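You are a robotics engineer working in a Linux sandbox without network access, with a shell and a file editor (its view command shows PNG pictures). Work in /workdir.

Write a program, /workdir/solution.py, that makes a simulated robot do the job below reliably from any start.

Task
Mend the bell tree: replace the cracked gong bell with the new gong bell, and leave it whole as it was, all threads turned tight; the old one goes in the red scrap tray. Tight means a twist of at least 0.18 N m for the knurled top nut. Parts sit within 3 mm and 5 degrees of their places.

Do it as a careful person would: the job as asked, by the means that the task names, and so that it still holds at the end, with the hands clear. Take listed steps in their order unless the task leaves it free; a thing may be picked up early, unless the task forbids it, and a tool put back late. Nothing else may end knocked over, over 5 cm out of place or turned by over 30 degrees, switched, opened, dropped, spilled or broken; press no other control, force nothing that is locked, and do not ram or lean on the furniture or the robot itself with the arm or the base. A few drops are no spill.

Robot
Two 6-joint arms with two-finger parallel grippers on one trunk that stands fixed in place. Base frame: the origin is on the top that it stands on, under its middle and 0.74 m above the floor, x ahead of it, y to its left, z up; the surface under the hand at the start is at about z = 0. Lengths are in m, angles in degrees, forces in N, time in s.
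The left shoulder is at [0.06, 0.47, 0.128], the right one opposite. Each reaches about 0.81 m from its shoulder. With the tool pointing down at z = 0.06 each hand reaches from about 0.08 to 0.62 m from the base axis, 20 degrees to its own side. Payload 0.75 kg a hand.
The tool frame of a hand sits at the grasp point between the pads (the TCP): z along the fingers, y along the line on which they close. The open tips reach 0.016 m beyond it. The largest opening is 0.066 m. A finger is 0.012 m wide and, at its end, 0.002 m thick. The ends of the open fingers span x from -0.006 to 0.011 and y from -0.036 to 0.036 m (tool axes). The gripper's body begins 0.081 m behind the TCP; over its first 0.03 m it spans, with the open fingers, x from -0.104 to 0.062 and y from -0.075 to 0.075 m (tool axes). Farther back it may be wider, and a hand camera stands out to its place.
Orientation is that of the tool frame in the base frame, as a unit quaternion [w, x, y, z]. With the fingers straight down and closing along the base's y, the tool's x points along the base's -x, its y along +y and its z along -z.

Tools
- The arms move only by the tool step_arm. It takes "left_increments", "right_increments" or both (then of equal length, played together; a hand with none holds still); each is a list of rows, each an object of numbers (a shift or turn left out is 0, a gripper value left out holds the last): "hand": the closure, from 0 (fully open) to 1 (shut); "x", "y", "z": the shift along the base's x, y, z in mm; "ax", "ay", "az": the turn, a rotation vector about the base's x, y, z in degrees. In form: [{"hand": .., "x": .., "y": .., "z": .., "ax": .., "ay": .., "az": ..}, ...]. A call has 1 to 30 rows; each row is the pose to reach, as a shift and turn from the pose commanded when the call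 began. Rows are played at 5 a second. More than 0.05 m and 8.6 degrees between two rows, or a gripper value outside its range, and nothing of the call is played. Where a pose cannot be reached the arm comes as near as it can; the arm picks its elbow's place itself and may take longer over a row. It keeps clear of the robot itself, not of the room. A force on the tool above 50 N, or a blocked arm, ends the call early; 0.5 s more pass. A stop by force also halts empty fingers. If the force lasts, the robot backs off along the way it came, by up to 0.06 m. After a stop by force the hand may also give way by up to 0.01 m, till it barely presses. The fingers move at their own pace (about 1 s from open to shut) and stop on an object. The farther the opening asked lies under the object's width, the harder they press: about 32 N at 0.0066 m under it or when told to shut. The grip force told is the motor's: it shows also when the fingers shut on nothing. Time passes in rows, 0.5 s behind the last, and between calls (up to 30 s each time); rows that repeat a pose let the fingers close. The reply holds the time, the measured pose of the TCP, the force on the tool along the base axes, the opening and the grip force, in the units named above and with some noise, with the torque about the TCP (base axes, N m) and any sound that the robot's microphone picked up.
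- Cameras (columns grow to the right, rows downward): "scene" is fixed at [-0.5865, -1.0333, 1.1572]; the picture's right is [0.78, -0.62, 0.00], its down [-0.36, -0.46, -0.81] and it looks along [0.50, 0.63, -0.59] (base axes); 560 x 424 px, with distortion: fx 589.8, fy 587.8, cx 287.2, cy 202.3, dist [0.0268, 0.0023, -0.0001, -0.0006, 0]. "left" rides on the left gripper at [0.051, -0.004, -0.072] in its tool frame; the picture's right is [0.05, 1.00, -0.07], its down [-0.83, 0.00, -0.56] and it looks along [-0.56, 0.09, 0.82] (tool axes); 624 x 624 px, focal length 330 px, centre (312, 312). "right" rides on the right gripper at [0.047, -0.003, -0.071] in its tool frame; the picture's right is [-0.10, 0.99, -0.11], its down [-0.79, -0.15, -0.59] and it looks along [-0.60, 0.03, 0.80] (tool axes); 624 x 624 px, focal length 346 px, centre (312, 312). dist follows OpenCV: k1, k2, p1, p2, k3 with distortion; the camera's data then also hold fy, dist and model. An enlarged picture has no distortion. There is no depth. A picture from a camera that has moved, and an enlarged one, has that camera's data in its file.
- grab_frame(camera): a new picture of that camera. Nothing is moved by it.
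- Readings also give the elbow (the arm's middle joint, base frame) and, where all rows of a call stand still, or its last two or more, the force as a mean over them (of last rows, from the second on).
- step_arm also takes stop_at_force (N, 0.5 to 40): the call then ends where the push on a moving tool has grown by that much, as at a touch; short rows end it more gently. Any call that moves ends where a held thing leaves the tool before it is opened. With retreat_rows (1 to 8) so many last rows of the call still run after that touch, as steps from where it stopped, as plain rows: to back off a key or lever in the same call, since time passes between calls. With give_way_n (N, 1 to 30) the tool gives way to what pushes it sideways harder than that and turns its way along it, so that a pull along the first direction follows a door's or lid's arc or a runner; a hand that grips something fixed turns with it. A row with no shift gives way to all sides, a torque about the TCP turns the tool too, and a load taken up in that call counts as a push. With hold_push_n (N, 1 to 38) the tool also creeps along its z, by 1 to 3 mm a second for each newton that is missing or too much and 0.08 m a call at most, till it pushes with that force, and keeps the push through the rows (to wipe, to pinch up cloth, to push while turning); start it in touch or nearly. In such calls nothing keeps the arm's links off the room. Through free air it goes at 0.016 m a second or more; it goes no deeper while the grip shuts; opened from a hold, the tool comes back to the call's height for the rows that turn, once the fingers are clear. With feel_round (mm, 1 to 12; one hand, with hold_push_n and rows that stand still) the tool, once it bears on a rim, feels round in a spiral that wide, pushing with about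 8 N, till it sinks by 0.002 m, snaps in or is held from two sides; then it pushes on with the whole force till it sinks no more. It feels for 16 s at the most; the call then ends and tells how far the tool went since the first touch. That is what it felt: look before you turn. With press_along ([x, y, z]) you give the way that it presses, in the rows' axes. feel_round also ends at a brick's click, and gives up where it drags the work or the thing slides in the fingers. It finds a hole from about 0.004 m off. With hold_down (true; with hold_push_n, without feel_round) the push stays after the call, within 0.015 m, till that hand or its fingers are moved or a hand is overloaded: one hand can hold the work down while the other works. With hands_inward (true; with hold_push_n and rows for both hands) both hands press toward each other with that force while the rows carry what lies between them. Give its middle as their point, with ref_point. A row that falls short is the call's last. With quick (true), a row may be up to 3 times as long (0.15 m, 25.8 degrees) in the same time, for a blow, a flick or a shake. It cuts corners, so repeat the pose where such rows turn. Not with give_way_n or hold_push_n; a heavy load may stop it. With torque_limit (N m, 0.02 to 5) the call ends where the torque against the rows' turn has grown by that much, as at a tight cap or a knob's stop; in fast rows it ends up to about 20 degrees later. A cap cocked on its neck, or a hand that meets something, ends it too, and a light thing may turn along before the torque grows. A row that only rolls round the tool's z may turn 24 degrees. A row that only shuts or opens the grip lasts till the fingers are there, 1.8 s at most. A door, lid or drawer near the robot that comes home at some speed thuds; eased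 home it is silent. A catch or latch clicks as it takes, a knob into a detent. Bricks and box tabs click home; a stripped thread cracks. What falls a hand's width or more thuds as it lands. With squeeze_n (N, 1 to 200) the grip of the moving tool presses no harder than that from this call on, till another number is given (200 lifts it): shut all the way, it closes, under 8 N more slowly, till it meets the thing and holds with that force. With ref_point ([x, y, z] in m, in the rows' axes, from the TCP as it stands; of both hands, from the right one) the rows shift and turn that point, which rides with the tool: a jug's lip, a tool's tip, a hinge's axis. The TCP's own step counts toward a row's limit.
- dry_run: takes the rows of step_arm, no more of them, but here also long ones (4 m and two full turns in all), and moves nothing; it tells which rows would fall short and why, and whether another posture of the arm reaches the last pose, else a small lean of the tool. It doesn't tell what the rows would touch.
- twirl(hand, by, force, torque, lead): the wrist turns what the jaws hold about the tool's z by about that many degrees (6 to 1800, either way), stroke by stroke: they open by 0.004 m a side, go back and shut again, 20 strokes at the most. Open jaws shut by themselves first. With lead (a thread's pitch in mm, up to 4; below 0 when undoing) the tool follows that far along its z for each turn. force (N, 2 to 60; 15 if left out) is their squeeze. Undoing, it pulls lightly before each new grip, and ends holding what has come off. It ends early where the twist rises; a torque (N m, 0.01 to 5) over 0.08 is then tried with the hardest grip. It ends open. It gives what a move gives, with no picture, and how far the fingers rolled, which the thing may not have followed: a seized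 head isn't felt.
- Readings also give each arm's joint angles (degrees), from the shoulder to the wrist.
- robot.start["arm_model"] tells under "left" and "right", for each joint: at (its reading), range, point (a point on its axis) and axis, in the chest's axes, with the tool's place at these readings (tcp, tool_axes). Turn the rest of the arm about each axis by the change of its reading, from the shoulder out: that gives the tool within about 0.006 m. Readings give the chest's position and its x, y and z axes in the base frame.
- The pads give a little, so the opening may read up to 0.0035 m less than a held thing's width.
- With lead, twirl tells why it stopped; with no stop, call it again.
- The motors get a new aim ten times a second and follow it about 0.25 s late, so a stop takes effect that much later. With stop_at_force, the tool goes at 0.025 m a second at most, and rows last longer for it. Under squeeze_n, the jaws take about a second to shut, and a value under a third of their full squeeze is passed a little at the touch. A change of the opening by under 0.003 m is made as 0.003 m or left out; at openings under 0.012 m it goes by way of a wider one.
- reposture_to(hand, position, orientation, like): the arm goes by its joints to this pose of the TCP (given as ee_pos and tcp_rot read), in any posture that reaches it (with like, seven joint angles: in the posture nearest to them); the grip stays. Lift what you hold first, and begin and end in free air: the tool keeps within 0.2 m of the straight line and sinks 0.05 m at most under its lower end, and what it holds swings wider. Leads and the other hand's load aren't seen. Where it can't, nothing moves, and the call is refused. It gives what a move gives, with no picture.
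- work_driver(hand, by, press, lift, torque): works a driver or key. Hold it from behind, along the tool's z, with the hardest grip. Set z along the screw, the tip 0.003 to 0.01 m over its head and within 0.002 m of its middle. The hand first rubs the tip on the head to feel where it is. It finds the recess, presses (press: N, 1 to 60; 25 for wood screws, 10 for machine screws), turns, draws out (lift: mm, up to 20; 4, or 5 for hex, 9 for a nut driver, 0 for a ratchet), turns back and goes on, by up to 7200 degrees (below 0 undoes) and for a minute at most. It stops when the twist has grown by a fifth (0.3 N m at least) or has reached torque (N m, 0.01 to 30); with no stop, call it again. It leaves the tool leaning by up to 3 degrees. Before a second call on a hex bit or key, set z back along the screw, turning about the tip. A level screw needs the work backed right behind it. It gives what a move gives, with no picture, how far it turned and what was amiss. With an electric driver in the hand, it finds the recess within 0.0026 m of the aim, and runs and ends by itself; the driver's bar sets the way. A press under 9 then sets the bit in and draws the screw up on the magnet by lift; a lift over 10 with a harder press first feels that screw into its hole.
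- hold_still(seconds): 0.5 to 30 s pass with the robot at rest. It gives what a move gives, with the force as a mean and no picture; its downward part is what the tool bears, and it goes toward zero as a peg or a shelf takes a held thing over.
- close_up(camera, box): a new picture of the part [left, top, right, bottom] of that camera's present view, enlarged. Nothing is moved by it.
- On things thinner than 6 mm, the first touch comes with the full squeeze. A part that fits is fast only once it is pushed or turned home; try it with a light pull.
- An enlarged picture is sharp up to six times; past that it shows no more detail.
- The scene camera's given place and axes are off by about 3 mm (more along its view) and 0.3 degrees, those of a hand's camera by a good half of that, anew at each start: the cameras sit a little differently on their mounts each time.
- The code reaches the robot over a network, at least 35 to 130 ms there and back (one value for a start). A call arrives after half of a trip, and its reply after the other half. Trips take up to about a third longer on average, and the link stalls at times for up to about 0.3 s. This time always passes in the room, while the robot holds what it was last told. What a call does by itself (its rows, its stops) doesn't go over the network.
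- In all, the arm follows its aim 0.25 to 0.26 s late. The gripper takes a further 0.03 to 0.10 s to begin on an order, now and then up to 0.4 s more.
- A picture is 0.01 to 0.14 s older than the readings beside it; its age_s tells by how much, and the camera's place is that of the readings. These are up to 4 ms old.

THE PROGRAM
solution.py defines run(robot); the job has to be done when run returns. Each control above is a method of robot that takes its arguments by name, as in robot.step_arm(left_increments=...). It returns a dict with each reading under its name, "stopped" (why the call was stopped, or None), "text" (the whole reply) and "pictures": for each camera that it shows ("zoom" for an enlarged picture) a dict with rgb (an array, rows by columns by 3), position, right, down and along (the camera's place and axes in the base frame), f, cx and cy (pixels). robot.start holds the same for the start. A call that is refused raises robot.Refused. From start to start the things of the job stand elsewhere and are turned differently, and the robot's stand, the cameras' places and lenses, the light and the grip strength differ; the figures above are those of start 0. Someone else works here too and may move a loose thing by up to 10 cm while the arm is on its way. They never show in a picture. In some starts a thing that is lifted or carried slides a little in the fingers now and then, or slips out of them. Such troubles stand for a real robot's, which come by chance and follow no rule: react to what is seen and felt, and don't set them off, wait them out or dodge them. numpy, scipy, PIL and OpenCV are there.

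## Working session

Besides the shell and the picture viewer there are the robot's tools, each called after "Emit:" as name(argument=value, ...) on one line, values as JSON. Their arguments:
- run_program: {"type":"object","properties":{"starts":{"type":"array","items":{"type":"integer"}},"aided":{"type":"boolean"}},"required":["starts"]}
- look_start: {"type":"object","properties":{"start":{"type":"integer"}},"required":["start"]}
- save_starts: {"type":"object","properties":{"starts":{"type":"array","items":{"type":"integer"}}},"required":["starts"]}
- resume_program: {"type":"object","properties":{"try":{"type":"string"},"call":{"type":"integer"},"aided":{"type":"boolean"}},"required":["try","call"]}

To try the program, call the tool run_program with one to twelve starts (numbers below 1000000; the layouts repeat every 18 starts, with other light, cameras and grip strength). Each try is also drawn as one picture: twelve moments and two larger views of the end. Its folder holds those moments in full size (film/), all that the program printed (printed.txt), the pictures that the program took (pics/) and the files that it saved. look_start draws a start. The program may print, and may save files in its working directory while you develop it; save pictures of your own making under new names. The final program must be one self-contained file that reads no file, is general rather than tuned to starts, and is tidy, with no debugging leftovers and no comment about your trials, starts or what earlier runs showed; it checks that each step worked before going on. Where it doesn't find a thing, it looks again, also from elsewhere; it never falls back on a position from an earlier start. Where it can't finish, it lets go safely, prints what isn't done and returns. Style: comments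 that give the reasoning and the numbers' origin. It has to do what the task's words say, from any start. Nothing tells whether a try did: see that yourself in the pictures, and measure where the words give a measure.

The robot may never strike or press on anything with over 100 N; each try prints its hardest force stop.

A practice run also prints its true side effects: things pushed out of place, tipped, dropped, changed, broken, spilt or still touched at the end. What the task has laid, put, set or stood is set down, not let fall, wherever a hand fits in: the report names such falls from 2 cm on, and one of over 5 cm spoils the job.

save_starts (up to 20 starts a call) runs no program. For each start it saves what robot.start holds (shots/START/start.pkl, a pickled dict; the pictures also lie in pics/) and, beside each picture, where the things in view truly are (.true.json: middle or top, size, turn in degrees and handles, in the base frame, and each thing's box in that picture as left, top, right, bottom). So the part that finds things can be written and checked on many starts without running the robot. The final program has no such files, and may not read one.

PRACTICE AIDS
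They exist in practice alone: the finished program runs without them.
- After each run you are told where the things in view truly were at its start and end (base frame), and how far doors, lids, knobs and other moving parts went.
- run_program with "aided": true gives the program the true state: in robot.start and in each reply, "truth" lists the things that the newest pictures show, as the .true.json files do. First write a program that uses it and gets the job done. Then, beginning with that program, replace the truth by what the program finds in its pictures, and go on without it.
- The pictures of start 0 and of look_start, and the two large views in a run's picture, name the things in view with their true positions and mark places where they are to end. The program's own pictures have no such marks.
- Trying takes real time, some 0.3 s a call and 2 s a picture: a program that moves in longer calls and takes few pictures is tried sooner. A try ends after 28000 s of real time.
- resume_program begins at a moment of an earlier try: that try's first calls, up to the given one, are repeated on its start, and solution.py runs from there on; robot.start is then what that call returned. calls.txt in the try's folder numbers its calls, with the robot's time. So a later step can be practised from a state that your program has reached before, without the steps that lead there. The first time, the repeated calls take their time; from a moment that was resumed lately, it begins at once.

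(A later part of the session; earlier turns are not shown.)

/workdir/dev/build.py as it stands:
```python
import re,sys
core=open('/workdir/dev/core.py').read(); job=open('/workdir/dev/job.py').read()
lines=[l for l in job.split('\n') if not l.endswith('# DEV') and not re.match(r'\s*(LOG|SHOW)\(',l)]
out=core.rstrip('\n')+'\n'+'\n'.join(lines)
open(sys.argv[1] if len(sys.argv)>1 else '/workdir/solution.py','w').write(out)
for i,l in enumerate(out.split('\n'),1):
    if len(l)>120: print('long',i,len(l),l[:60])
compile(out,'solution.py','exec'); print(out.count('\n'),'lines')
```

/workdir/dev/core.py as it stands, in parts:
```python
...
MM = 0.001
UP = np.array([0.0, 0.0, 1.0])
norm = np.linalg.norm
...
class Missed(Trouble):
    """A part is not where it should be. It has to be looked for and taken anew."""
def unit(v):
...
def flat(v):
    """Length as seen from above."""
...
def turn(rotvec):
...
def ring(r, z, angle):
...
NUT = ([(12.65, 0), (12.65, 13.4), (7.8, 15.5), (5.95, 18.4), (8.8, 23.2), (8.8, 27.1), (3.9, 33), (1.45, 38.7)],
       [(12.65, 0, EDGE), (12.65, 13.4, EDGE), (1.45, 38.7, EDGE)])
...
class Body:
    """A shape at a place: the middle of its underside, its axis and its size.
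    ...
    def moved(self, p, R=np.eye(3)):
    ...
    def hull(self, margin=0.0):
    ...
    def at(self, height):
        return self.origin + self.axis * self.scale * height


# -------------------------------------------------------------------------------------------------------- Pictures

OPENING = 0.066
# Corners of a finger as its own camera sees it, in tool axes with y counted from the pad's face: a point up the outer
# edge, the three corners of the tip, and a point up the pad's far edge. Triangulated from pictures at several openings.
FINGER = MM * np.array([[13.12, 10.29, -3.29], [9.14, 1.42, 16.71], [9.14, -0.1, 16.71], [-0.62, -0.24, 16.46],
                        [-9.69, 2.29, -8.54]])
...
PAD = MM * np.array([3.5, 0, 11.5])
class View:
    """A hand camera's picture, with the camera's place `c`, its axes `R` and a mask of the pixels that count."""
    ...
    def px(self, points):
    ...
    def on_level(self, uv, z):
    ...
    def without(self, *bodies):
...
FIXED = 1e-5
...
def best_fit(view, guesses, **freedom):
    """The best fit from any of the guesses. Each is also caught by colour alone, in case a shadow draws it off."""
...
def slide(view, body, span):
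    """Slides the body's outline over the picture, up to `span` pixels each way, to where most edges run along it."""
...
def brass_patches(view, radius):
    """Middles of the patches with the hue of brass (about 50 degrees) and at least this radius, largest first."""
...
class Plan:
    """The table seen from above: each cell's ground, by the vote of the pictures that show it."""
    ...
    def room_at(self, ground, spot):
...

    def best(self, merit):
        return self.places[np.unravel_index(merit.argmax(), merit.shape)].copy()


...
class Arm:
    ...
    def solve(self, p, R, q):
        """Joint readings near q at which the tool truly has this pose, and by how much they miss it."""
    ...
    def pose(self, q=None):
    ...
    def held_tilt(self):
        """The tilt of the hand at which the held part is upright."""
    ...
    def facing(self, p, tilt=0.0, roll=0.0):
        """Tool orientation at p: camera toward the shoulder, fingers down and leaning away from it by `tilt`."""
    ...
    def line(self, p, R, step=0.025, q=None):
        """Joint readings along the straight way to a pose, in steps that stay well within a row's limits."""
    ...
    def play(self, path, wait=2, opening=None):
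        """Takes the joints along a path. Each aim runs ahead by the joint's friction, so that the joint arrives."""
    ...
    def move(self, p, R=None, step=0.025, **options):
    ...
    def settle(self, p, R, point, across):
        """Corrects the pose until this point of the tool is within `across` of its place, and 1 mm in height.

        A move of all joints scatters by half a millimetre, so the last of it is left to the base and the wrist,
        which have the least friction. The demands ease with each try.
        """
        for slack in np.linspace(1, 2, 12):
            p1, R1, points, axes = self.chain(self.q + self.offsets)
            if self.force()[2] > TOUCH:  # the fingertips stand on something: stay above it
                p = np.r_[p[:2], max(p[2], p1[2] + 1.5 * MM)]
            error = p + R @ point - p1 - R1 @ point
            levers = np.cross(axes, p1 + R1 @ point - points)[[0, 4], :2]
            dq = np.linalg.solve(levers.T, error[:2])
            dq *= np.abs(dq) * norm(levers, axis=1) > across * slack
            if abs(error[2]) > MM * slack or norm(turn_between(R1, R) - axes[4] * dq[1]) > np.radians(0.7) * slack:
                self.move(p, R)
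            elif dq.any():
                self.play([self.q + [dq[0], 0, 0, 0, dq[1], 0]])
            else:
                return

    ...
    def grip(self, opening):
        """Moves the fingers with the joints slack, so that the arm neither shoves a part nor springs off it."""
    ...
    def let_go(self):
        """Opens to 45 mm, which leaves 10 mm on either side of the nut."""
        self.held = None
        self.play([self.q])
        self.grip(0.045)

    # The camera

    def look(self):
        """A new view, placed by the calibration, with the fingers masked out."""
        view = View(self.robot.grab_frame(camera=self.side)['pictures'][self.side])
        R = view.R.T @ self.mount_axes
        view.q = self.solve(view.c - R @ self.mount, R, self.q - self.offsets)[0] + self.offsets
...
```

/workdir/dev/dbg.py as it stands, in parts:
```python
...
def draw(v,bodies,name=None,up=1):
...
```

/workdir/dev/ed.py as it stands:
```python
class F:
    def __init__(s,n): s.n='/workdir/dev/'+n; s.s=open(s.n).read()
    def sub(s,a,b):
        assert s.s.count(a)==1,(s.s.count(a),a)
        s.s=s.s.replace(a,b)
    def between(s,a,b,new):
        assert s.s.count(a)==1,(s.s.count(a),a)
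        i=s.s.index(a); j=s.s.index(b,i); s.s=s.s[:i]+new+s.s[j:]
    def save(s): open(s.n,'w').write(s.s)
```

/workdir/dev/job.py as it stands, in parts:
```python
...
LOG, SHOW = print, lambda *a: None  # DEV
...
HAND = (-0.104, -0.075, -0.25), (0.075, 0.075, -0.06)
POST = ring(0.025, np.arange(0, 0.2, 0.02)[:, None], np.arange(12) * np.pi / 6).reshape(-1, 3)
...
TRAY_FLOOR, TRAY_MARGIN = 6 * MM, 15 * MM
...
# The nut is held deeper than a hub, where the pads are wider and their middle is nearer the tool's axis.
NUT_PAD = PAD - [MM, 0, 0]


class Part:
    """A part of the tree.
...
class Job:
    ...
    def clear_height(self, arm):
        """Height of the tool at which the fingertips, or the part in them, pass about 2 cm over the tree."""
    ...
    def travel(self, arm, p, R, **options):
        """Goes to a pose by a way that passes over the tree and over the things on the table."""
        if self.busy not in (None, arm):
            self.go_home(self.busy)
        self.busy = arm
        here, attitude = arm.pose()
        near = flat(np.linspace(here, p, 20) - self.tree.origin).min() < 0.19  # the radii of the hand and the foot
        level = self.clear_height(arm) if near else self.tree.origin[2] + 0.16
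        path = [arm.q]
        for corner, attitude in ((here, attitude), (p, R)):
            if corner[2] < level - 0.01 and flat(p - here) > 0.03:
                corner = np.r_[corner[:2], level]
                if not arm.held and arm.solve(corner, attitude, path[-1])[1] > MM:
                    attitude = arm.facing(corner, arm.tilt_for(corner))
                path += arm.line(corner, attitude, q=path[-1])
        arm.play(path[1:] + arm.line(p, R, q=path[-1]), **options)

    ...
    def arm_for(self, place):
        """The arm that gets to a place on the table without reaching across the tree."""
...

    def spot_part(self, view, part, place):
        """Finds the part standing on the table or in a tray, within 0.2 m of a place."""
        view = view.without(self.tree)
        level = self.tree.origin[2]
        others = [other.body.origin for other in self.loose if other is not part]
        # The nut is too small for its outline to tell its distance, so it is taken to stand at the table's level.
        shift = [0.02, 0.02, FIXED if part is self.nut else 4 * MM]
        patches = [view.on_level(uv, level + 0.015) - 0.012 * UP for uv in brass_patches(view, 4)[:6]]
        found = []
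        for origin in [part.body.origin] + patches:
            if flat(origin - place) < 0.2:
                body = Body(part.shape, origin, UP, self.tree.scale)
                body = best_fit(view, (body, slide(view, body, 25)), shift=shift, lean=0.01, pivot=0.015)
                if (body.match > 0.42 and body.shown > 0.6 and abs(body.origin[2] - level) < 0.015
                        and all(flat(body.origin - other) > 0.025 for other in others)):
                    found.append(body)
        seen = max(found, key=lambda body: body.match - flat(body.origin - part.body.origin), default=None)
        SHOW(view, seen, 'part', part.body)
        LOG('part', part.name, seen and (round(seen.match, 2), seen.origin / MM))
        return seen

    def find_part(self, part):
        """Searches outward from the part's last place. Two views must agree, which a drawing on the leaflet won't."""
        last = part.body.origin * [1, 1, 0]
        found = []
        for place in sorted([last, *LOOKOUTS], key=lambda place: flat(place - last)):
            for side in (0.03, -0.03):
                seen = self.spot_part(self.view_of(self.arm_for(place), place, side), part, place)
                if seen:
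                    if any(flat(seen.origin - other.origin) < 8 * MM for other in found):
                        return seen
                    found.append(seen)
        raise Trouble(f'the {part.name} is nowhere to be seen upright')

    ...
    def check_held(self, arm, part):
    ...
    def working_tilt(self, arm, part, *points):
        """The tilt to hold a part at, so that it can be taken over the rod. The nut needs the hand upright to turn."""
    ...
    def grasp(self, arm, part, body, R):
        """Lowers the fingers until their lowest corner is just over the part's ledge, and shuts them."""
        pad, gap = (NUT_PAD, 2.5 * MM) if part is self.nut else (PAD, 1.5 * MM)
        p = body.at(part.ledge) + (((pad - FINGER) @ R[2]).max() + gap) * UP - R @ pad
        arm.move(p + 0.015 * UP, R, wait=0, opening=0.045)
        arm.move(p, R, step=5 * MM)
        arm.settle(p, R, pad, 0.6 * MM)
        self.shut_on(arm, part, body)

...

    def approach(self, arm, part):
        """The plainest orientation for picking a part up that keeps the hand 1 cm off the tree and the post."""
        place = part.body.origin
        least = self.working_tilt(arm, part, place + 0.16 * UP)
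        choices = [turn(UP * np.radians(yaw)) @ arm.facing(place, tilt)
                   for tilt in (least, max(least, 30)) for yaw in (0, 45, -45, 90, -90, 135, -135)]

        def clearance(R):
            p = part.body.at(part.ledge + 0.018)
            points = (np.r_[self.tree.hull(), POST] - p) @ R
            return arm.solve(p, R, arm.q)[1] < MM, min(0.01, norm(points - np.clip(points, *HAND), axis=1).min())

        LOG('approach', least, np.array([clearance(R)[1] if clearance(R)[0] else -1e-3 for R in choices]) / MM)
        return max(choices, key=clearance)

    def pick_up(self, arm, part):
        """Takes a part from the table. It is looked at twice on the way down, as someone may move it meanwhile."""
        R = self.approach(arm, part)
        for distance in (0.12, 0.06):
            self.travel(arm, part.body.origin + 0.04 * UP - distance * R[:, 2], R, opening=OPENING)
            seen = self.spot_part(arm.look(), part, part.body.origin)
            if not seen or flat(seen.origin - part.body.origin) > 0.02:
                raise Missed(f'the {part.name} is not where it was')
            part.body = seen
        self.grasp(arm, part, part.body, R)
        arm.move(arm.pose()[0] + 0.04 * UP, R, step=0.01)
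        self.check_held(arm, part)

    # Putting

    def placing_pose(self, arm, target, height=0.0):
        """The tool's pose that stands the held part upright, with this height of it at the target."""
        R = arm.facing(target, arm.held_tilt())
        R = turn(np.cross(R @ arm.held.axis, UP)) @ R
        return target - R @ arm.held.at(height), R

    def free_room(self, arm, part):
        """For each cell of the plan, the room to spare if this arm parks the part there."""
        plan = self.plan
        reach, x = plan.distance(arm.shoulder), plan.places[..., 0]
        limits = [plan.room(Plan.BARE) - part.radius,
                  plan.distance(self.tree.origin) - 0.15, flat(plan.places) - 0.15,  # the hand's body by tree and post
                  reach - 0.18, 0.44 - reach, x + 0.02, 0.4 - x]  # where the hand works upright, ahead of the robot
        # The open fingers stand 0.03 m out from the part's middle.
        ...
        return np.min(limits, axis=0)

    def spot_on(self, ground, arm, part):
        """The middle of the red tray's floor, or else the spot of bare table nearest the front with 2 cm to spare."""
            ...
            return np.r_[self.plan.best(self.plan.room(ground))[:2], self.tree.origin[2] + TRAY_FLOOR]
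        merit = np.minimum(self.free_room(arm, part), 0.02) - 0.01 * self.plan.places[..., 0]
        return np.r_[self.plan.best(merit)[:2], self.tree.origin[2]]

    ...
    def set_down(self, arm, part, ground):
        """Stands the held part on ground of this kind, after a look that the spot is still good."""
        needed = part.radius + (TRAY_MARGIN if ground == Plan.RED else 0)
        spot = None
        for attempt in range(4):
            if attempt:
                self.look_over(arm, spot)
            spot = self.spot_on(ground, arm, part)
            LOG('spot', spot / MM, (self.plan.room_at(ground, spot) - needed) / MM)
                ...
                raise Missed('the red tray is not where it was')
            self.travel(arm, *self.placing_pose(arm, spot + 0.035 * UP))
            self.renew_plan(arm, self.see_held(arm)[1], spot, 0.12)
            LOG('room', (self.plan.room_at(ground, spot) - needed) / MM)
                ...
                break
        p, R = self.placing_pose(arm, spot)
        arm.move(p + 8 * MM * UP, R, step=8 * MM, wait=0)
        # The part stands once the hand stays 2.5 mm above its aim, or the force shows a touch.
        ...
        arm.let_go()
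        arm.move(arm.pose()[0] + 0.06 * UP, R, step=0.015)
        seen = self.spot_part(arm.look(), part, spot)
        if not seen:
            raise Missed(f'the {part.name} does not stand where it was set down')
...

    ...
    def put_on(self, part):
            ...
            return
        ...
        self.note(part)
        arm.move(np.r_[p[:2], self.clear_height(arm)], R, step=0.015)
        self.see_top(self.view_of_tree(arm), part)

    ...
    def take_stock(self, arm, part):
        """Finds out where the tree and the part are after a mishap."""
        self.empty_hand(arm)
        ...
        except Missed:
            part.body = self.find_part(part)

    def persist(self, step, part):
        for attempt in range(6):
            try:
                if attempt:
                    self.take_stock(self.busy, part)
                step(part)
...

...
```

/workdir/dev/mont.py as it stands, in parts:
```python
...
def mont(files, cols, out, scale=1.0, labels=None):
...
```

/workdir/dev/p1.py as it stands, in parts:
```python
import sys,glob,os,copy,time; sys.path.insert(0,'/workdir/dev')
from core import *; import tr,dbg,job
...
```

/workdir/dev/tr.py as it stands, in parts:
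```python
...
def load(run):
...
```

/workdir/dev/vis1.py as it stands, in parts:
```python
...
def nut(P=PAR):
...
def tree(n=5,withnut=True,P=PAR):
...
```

```bash
cd /workdir; python3 - <<'EOF'
import sys; sys.path.insert(0,'/workdir/dev')
from ed import F
f=F('core.py')
f.sub('''        return self.origin + self.axis * self.scale * height
''','''        return self.origin + self.axis * self.scale * height

    def footing(self):
        """The point of the ground under a part, whether it stands or lies: below its thick end, at its lowest level."""
        return np.r_[self.at(7 * MM)[:2], self.hull()[:, 2].min()]

    def stands(self):
        return self.axis[2] > 0.9
''')
f.sub('''            levers = np.cross(axes, p1 + R1 @ point - points)[[0, 4], :2]
            dq = np.linalg.solve(levers.T, error[:2])
''','''            levers = np.cross(axes, p1 + R1 @ point - points)[[0, 4], :2]
            dq = np.linalg.pinv(levers.T, 0.1) @ error[:2]
''')
f.sub('''        self.grip(0.045)
''','''        self.grip(0.045)

    def rise_to(self, height):
        """Takes the open hand up, the first 12 mm slowly: a part that clings to a pad then slides off it unlifted."""
        p, R = self.pose()
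        path = self.line(p + 12 * MM * UP, R, MM)
        self.play(path + self.line(np.r_[p[:2], height], R, 0.015, path[-1]))
''')
f.save()
f=F('job.py')
f.sub('''NUT_PAD = PAD - [MM, 0, 0]
''','''NUT_PAD = PAD - [MM, 0, 0]
# The tilts at which the gripper's body is still 35 mm, a bell's height, over the table that the fingertips are on.
TILT_IN, TILT_OUT = -36, 40
''')
f.sub("if not arm.held and arm.solve(corner","if arm.solve(corner")
f.between('''    def spot_part(self''','''    def find_part(self''','''    def spot_part(self, view, part, place):
        """Finds the part on the table or in a tray, within 0.2 m of a place."""
        view = view.without(self.tree)
        level, scale, last = self.tree.origin[2], self.tree.scale, part.body.footing()
        others = [other.body.footing() for other in self.loose if other is not part]
        spots = [view.on_level(uv, level + 0.015) - 0.015 * UP for uv in brass_patches(view, 4)[:6]]
        spots = [spot + TRAY_FLOOR * UP * self.plan.is_tray(spot) for spot in spots]
        # The nut is too small for its outline to tell its distance, so it is kept at the ground's level.
        shift = [0.02, 0.02, FIXED if part is self.nut else 4 * MM]
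        found = []
        for spot in [last] + spots:
            if flat(spot - place) > 0.2:
                continue
            body = Body(part.shape, spot, UP, scale)
            found.append(best_fit(view, (body, slide(view, body, 25)), shift=shift, lean=0.01, pivot=0.015))
            if part is self.nut and found[-1].match < 0.65:
                # On its side it rests on the knurl, or on the knurl's upper edge and the knob.
                radius, height = NUT[0][1][0] * MM, NUT[0][1][1] * MM
                guesses = [Body(part.shape, spot + scale * (radius * UP - height * axis), axis, scale)
                           for axis in unit(ring(1, -0.15, np.arange(10) * np.pi / 5))]
                found.append(best_fit(view, guesses, shift=shift, lean=0.15, pivot=height))
        LOG('found', [(round(body.match, 2), body.stands()) for body in found])
        found = [body for body in found if body.match > 0.45 and body.shown > 0.6
                 and abs(body.footing()[2] - level) < 0.015
                 and all(flat(body.footing() - other) > 0.025 for other in others)]
        seen = max(found, key=lambda body: body.match - flat(body.footing() - last), default=None)
        SHOW(view, seen, 'part', part.body)
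        LOG('part', part.name, seen and (round(seen.match, 2), seen.footing() / MM, seen.axis))
        return seen

''')
f.sub("last = part.body.origin * [1, 1, 0]","last = part.body.footing() * [1, 1, 0]")
f.sub("is nowhere to be seen upright","is nowhere to be seen")
f.between('''        """Lowers the fingers until''','''        arm.move(p + 0.015 * UP, R, wait=0, opening''','''        """Lowers the fingers round the part and shuts them.

        Their lowest corner ends just over the ledge of a part that stands. A nut that lies is taken across its knurl.
        """
        pad, gap = (NUT_PAD, 2.5 * MM) if part is self.nut else (PAD, 1.5 * MM)
        if body.stands():
            p = body.at(part.ledge) + (((pad - FINGER) @ R[2]).max() + gap) * UP - R @ pad
        else:
            p = body.at(7 * MM) - R @ pad
''')
f.between('''    def approach(self''','''    # Putting''','''    def approach(self, arm, part):
        """The plainest orientation for picking a part up that keeps the hand 1 cm off the tree and the post."""
        place = part.body.footing()
        if part.body.stands():
            least = self.working_tilt(arm, part, place + 0.16 * UP)
            choices = [(least, 0), (max(least, 30), 0)] + [(least, yaw) for yaw in (45, -45, 90, -90, 135, -135)]
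        else:
            # The hand leans over toward the nut's tip, so that it can swing through far enough to raise it. Where
            # it cannot, as toward its own shoulder, it first takes the nut from above and lays it out better.
            x, y, _ = part.body.axis @ arm.facing(place)
            yaw = np.degrees(np.arctan2(y, -x))
            choices = [(TILT_IN, yaw)] * int(abs(yaw) < 135) + [(0, np.clip(yaw, -160, 160))]

        def clearance(R):
            p = place + (part.ledge + 0.018) * UP
            points = (np.r_[self.tree.hull(), POST] - p) @ R
            return arm.solve(p, R, arm.q)[1] < MM, min(0.01, norm(points - np.clip(points, *HAND), axis=1).min())

        LOG('approach', [(round(tilt), round(yaw), *np.round(clearance(turn(UP * np.radians(yaw)) @ arm.facing(place, tilt)), 3).tolist()) for tilt, yaw in choices[:3]])
        return max((turn(UP * np.radians(yaw)) @ arm.facing(place, tilt) for tilt, yaw in choices), key=clearance)

    def pick_up(self, arm, part):
        """Takes a part from the table. It is looked at twice on the way down, as someone may move it meanwhile."""
        R = self.approach(arm, part)
        for distance in (0.12, 0.06):
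            place = part.body.footing()
            self.travel(arm, place + 0.04 * UP - distance * R[:, 2], R, opening=OPENING)
            seen = self.spot_part(arm.look(), part, place)
            if not seen or flat(seen.footing() - place) > 0.02 or seen.axis @ part.body.axis < 0.9:
                raise Missed(f'the {part.name} is not where it was')
            part.body = seen
        if not part.body.stands():  # the close look has told its direction better
            R = turn(UP * (R[:, 1] @ part.body.axis) / np.cross(part.body.axis, R[:, 1])[2]) @ R
        self.grasp(arm, part, part.body, R)
        arm.move(arm.pose()[0] + 0.04 * UP, R, step=0.01)
        self.check_held(arm, part)

''')
f.sub('''    def free_room(self, arm, part):
        """For each cell of the plan, the room to spare if this arm parks the part there."""
        plan = self.plan
        reach, x = plan.distance(arm.shoulder), plan.places[..., 0]
''','''    def free_room(self, arm, part, tilt=0.0):
        """For each cell of the plan, the room to spare if this arm parks the part there."""
        plan = self.plan
        reach, x = plan.distance(arm.shoulder) - 0.2 * np.sin(np.radians(tilt)), plan.places[..., 0]
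''')
f.sub("# where the hand works upright, ahead of the robot","# the wrist's good range, ahead of the robot")
f.sub("def spot_on(self, ground, arm, part):","def spot_on(self, ground, arm, part, tilt):")
f.sub("np.minimum(self.free_room(arm, part), 0.02)","np.minimum(self.free_room(arm, part, tilt), 0.02)")
f.sub('''        spot = None
        for attempt in range(4):''','''        # A nut that was picked up lying can only be brought near upright. From under 44 degrees it drops onto its base.
        tilt = min(arm.held_tilt(), TILT_OUT) if arm.held_tilt() < TILT_OUT + 44 else 0
        spot = None
        for attempt in range(4):''')
f.sub("spot = self.spot_on(ground, arm, part)","spot = self.spot_on(ground, arm, part, tilt)")
f.sub('''            self.travel(arm, *self.placing_pose(arm, spot + 0.035 * UP))
''','''            R = arm.facing(spot, tilt)
            p = spot - arm.held.moved(0, R).footing()
            self.travel(arm, p + 0.035 * UP, R)
''')
f.sub('''        p, R = self.placing_pose(arm, spot)
''','''        p = spot - arm.held.moved(0, R).footing()
''')
f.sub('''        arm.move(arm.pose()[0] + 0.06 * UP, R, step=0.015)
        seen = self.spot_part(arm.look(), part, spot)
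        if not seen:''','''        arm.rise_to(p[2] + 0.06)
        seen = self.spot_part(arm.look(), part, spot)
        if not seen or not seen.stands():''')
f.sub('''        arm.move(np.r_[p[:2], self.clear_height(arm)], R, step=0.015)
''','''        arm.rise_to(self.clear_height(arm))
''')
f.sub('''            part.body = self.find_part(part)

    def persist''','''            part.body = self.find_part(part)
            if not part.body.stands():
                arm = self.arm_for(part.body.footing())
                self.pick_up(arm, part)
                self.set_down(arm, part, Plan.BARE)

    def persist''')
f.sub("for attempt in range(6):\n            try:","for attempt in range(8):\n            try:")
f.sub('"""Finds out where the tree and the part are after a mishap."""','"""Finds out where the tree and the part are after a mishap, and stands the part up if it has fallen over."""')
f.save()
f=F('core.py')
f.sub('''    def best(self, merit):''','''    def is_tray(self, spot):
        return self.room_at(self.RED, spot) + self.room_at(self.GREEN, spot) > 0

    def best(self, merit):''')
f.save()
EOF
python3 dev/build.py /tmp/sol.py; cat > dev/p9.py <<'EOF'
from p1 import *
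import pickle,json
np.set_printoptions(precision=2,suppress=True,linewidth=200)
j=pickle.load(open('/workdir/runs/027_start36/s7.pkl','rb')); j.tree.origin=np.array([.295,-.047,-.008]); j.tree.scale=0.985; j.loose=[j.nut]
ims=[]
for n in (202,208,210,372,374,376,410,416):
    f=f'/workdir/runs/030_start102/pics/{n}_right.png'
    d=json.load(open(f[:-3]+'json')); d['rgb']=cv2.imread(f)[...,::-1]; v=View(d)
    j.nut.body=Body(j.nut.shape,[0,-.276,-.008]); t=time.time()
    s=j.spot_part(v,j.nut,j.nut.body.origin); print(n,round(time.time()-t,1))
    if s:
        uv=v.px(s.at(.015)).astype(int); im=np.pad(dbg.draw(v,s,up=3),((150,150),(150,150),(0,0))); ims.append(im[uv[1]*3:uv[1]*3+300,uv[0]*3:uv[0]*3+300])
import mont; mont.mont(ims,4,'/tmp/m.png')
EOF
cd dev; python3 p9.py | sed 's/np.True_/T/g; s/np.False_/F/g; s/array//g'
```

```text
1441 lines
found [(0.02, T), (0.04, F), (0.17, T), (0.25, F), (0.27, T), (0.4, F)]
part top nut None
202 1.6
found [(0.17, T), (0.2, F), (0.48, T), (0.65, F), (0.38, T), (0.41, F)]
part top nut (0.65, ([ -45.91, -275.  ,   -7.47]), ([-0.97, -0.  , -0.23]))
208 1.3
found [(0.16, T), (0.2, F), (0.53, T), (0.71, F)]
part top nut (0.71, ([ -48.06, -264.81,   -7.57]), ([-0.96, -0.02, -0.28]))
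210 0.9
found [(0.1, T), (0.23, F), (0.44, T), (0.49, F), (0.45, T), (0.73, F), (0.33, T), (0.34, F)]
part top nut (0.73, ([ -48.45, -263.76,   -7.58]), ([-0.96, -0.02, -0.28]))
372 1.6
found [(0.15, T), (0.13, F), (0.31, T), (0.36, F), (0.14, T), (0.25, F), (0.38, T), (0.62, F), (0.22, T), (0.27, F)]
part top nut (0.62, ([ -49.31, -266.46,   -7.51]), ([-0.96, -0.01, -0.27]))
374 2.2
found [(0.04, T), (0.07, F), (0.43, T), (0.31, F), (0.17, T), (0.21, F), (0.39, T), (0.55, F)]
part top nut (0.55, ([ -46.78, -265.66,   -7.51]), ([-0.96, -0.01, -0.27]))
376 1.9
found [(0.02, T), (0.09, F), (0.17, T), (0.31, F), (0.41, T), (0.59, F)]
part top nut (0.59, ([ -44.64, -274.95,   -7.75]), ([-0.96,  0.01, -0.29]))
410 1.3
found [(0.2, T), (0.22, F), (0.5, T), (0.66, F), (0.28, T), (0.31, F)]
part top nut (0.66, ([ -43.21, -279.67,   -7.4 ]), ([-0.97,  0.01, -0.25]))
416 1.2
```

View /tmp/m.png

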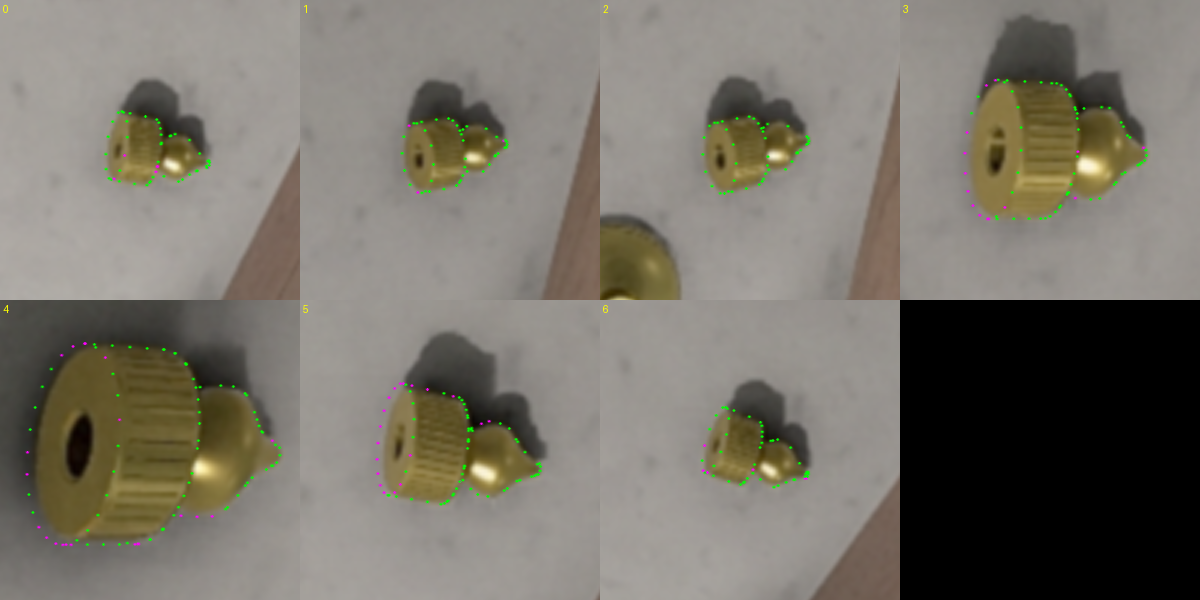

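```bash
cd /workdir && ls dev dev/old && wc -l dev/core.py dev/job.py && cat dev/drv.py dev/build.py
```

```text
dev:
P.pkl
__pycache__
a10.py
a4.pkl
a4.py
a4b.py
a9.pkl
a9.py
base.py
brief.sh
build.py
calib.py
core.py
dbg.py
drv.py
e1.py
e10.py
e11.py
e12.py
e13.py
e2.py
e3.py
e4.py
e5.py
e6.py
e7.py
e8.py
e9.py
ed.py
exp.py
fing.py
fing2.py
job.py
kin.py
lay.py
m1.py
m2.py
m3.py
m4.py
m5.py
mont.py
old
p1.py
p2.py
p3.py
p4.py
p5.py
p6.py
p7.py
p8.py
p9.py
plot.py
rect.py
state.pkl
t1.py
tr.py
util.py
vis0.py
vis1.py

dev/old:
a10.py
a4.py
a4b.py
a9.py
base.py
calib.py
core.py
core_024.py
core_026.py
core_030.py
dbg.py
e1.py
e10.py
e11.py
e12.py
e13.py
e2.py
e3.py
e4.py
e5.py
e6.py
e7.py
e8.py
e9.py
exp.py
fing.py
fing2.py
job.py
job_024.py
job_026.py
job_030.py
kin.py
lay.py
m1.py
m2.py
mont.py
plot.py
rect.py
t1.py
util.py
vis0.py
vis1.py
  719 dev/core.py
  749 dev/job.py
 1468 total
import sys; sys.path.insert(0,'/workdir/dev')
import job, core, dbg, pickle, cv2, traceback, copy, numpy as np
def save(j,name):
    rs=[a.robot for a in j.arms]; vs=j.views; j.views=[]; ss=[a.sightings for a in j.arms]
    for a in j.arms: a.robot=None; a.sightings=[]
    pickle.dump(j,open(name,'wb'))
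    for a,r,s in zip(j.arms,rs,ss): a.robot=r; a.sightings=s
    j.views=vs
_init=core.View.__init__
def init(s,p): _init(s,p); s.raw=np.array(p['rgb'],'u1')
core.View.__init__=init
def go(robot,resume=None,stop=99,then=None):
    R=dbg.Spy(robot); job.LOG=R.log; n=[0]
    def show(v,b,tag,extra=None):
        d=dict(v.__dict__); d['rgb']=cv2.imencode('.png',d.pop('raw'))[1]; d['free']=cv2.imencode('.png',v.free)[1]
        pickle.dump((R.n,tag,d,b,extra,dict(R.truth)),open('views.pkl','ab'))
        n[0]+=1; dbg.draw(v,b or [],f'v{R.n:04d}_{n[0]}_{tag}.jpg')
    job.SHOW=show
    def mend(j):
        i=0
        if resume:
            j.__dict__.update(pickle.load(open(f'/workdir/runs/{resume[0]}/s{resume[1]}.pkl','rb')).__dict__); i=resume[1]
            j.steps=[(getattr(j,s.__name__),p) for s,p in j.steps]
            r=R.hold_still(seconds=0.5)
            for a in j.arms: a.robot=R; a.take(r)
        else:
            save(j,'s_.pkl'); j.prepare()
        if then: then(j,R)
        while j.steps and i<stop:
            save(j,f's{i}.pkl'); R.log('=== step',i,'after call',R.n,j.steps[0][0].__name__,j.steps[0][1].name)
            j.persist(*j.steps[0]); del j.steps[0]; i+=1
    job.Job.mend=mend
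    if resume: job.Job.__init__=lambda s,r: None
    try: job.run(R)
    except Exception: R.log(traceback.format_exc()); print(traceback.format_exc()[-300:])
import re,sys
core=open('/workdir/dev/core.py').read(); job=open('/workdir/dev/job.py').read()
lines=[l for l in job.split('\n') if not l.endswith('# DEV') and not re.match(r'\s*(LOG|SHOW)\(',l)]
out=core.rstrip('\n')+'\n'+'\n'.join(lines)
open(sys.argv[1] if len(sys.argv)>1 else '/workdir/solution.py','w').write(out)
for i,l in enumerate(out.split('\n'),1):
    if len(l)>120: print('long',i,len(l),l[:60])
compile(out,'solution.py','exec'); print(out.count('\n'),'lines')
```

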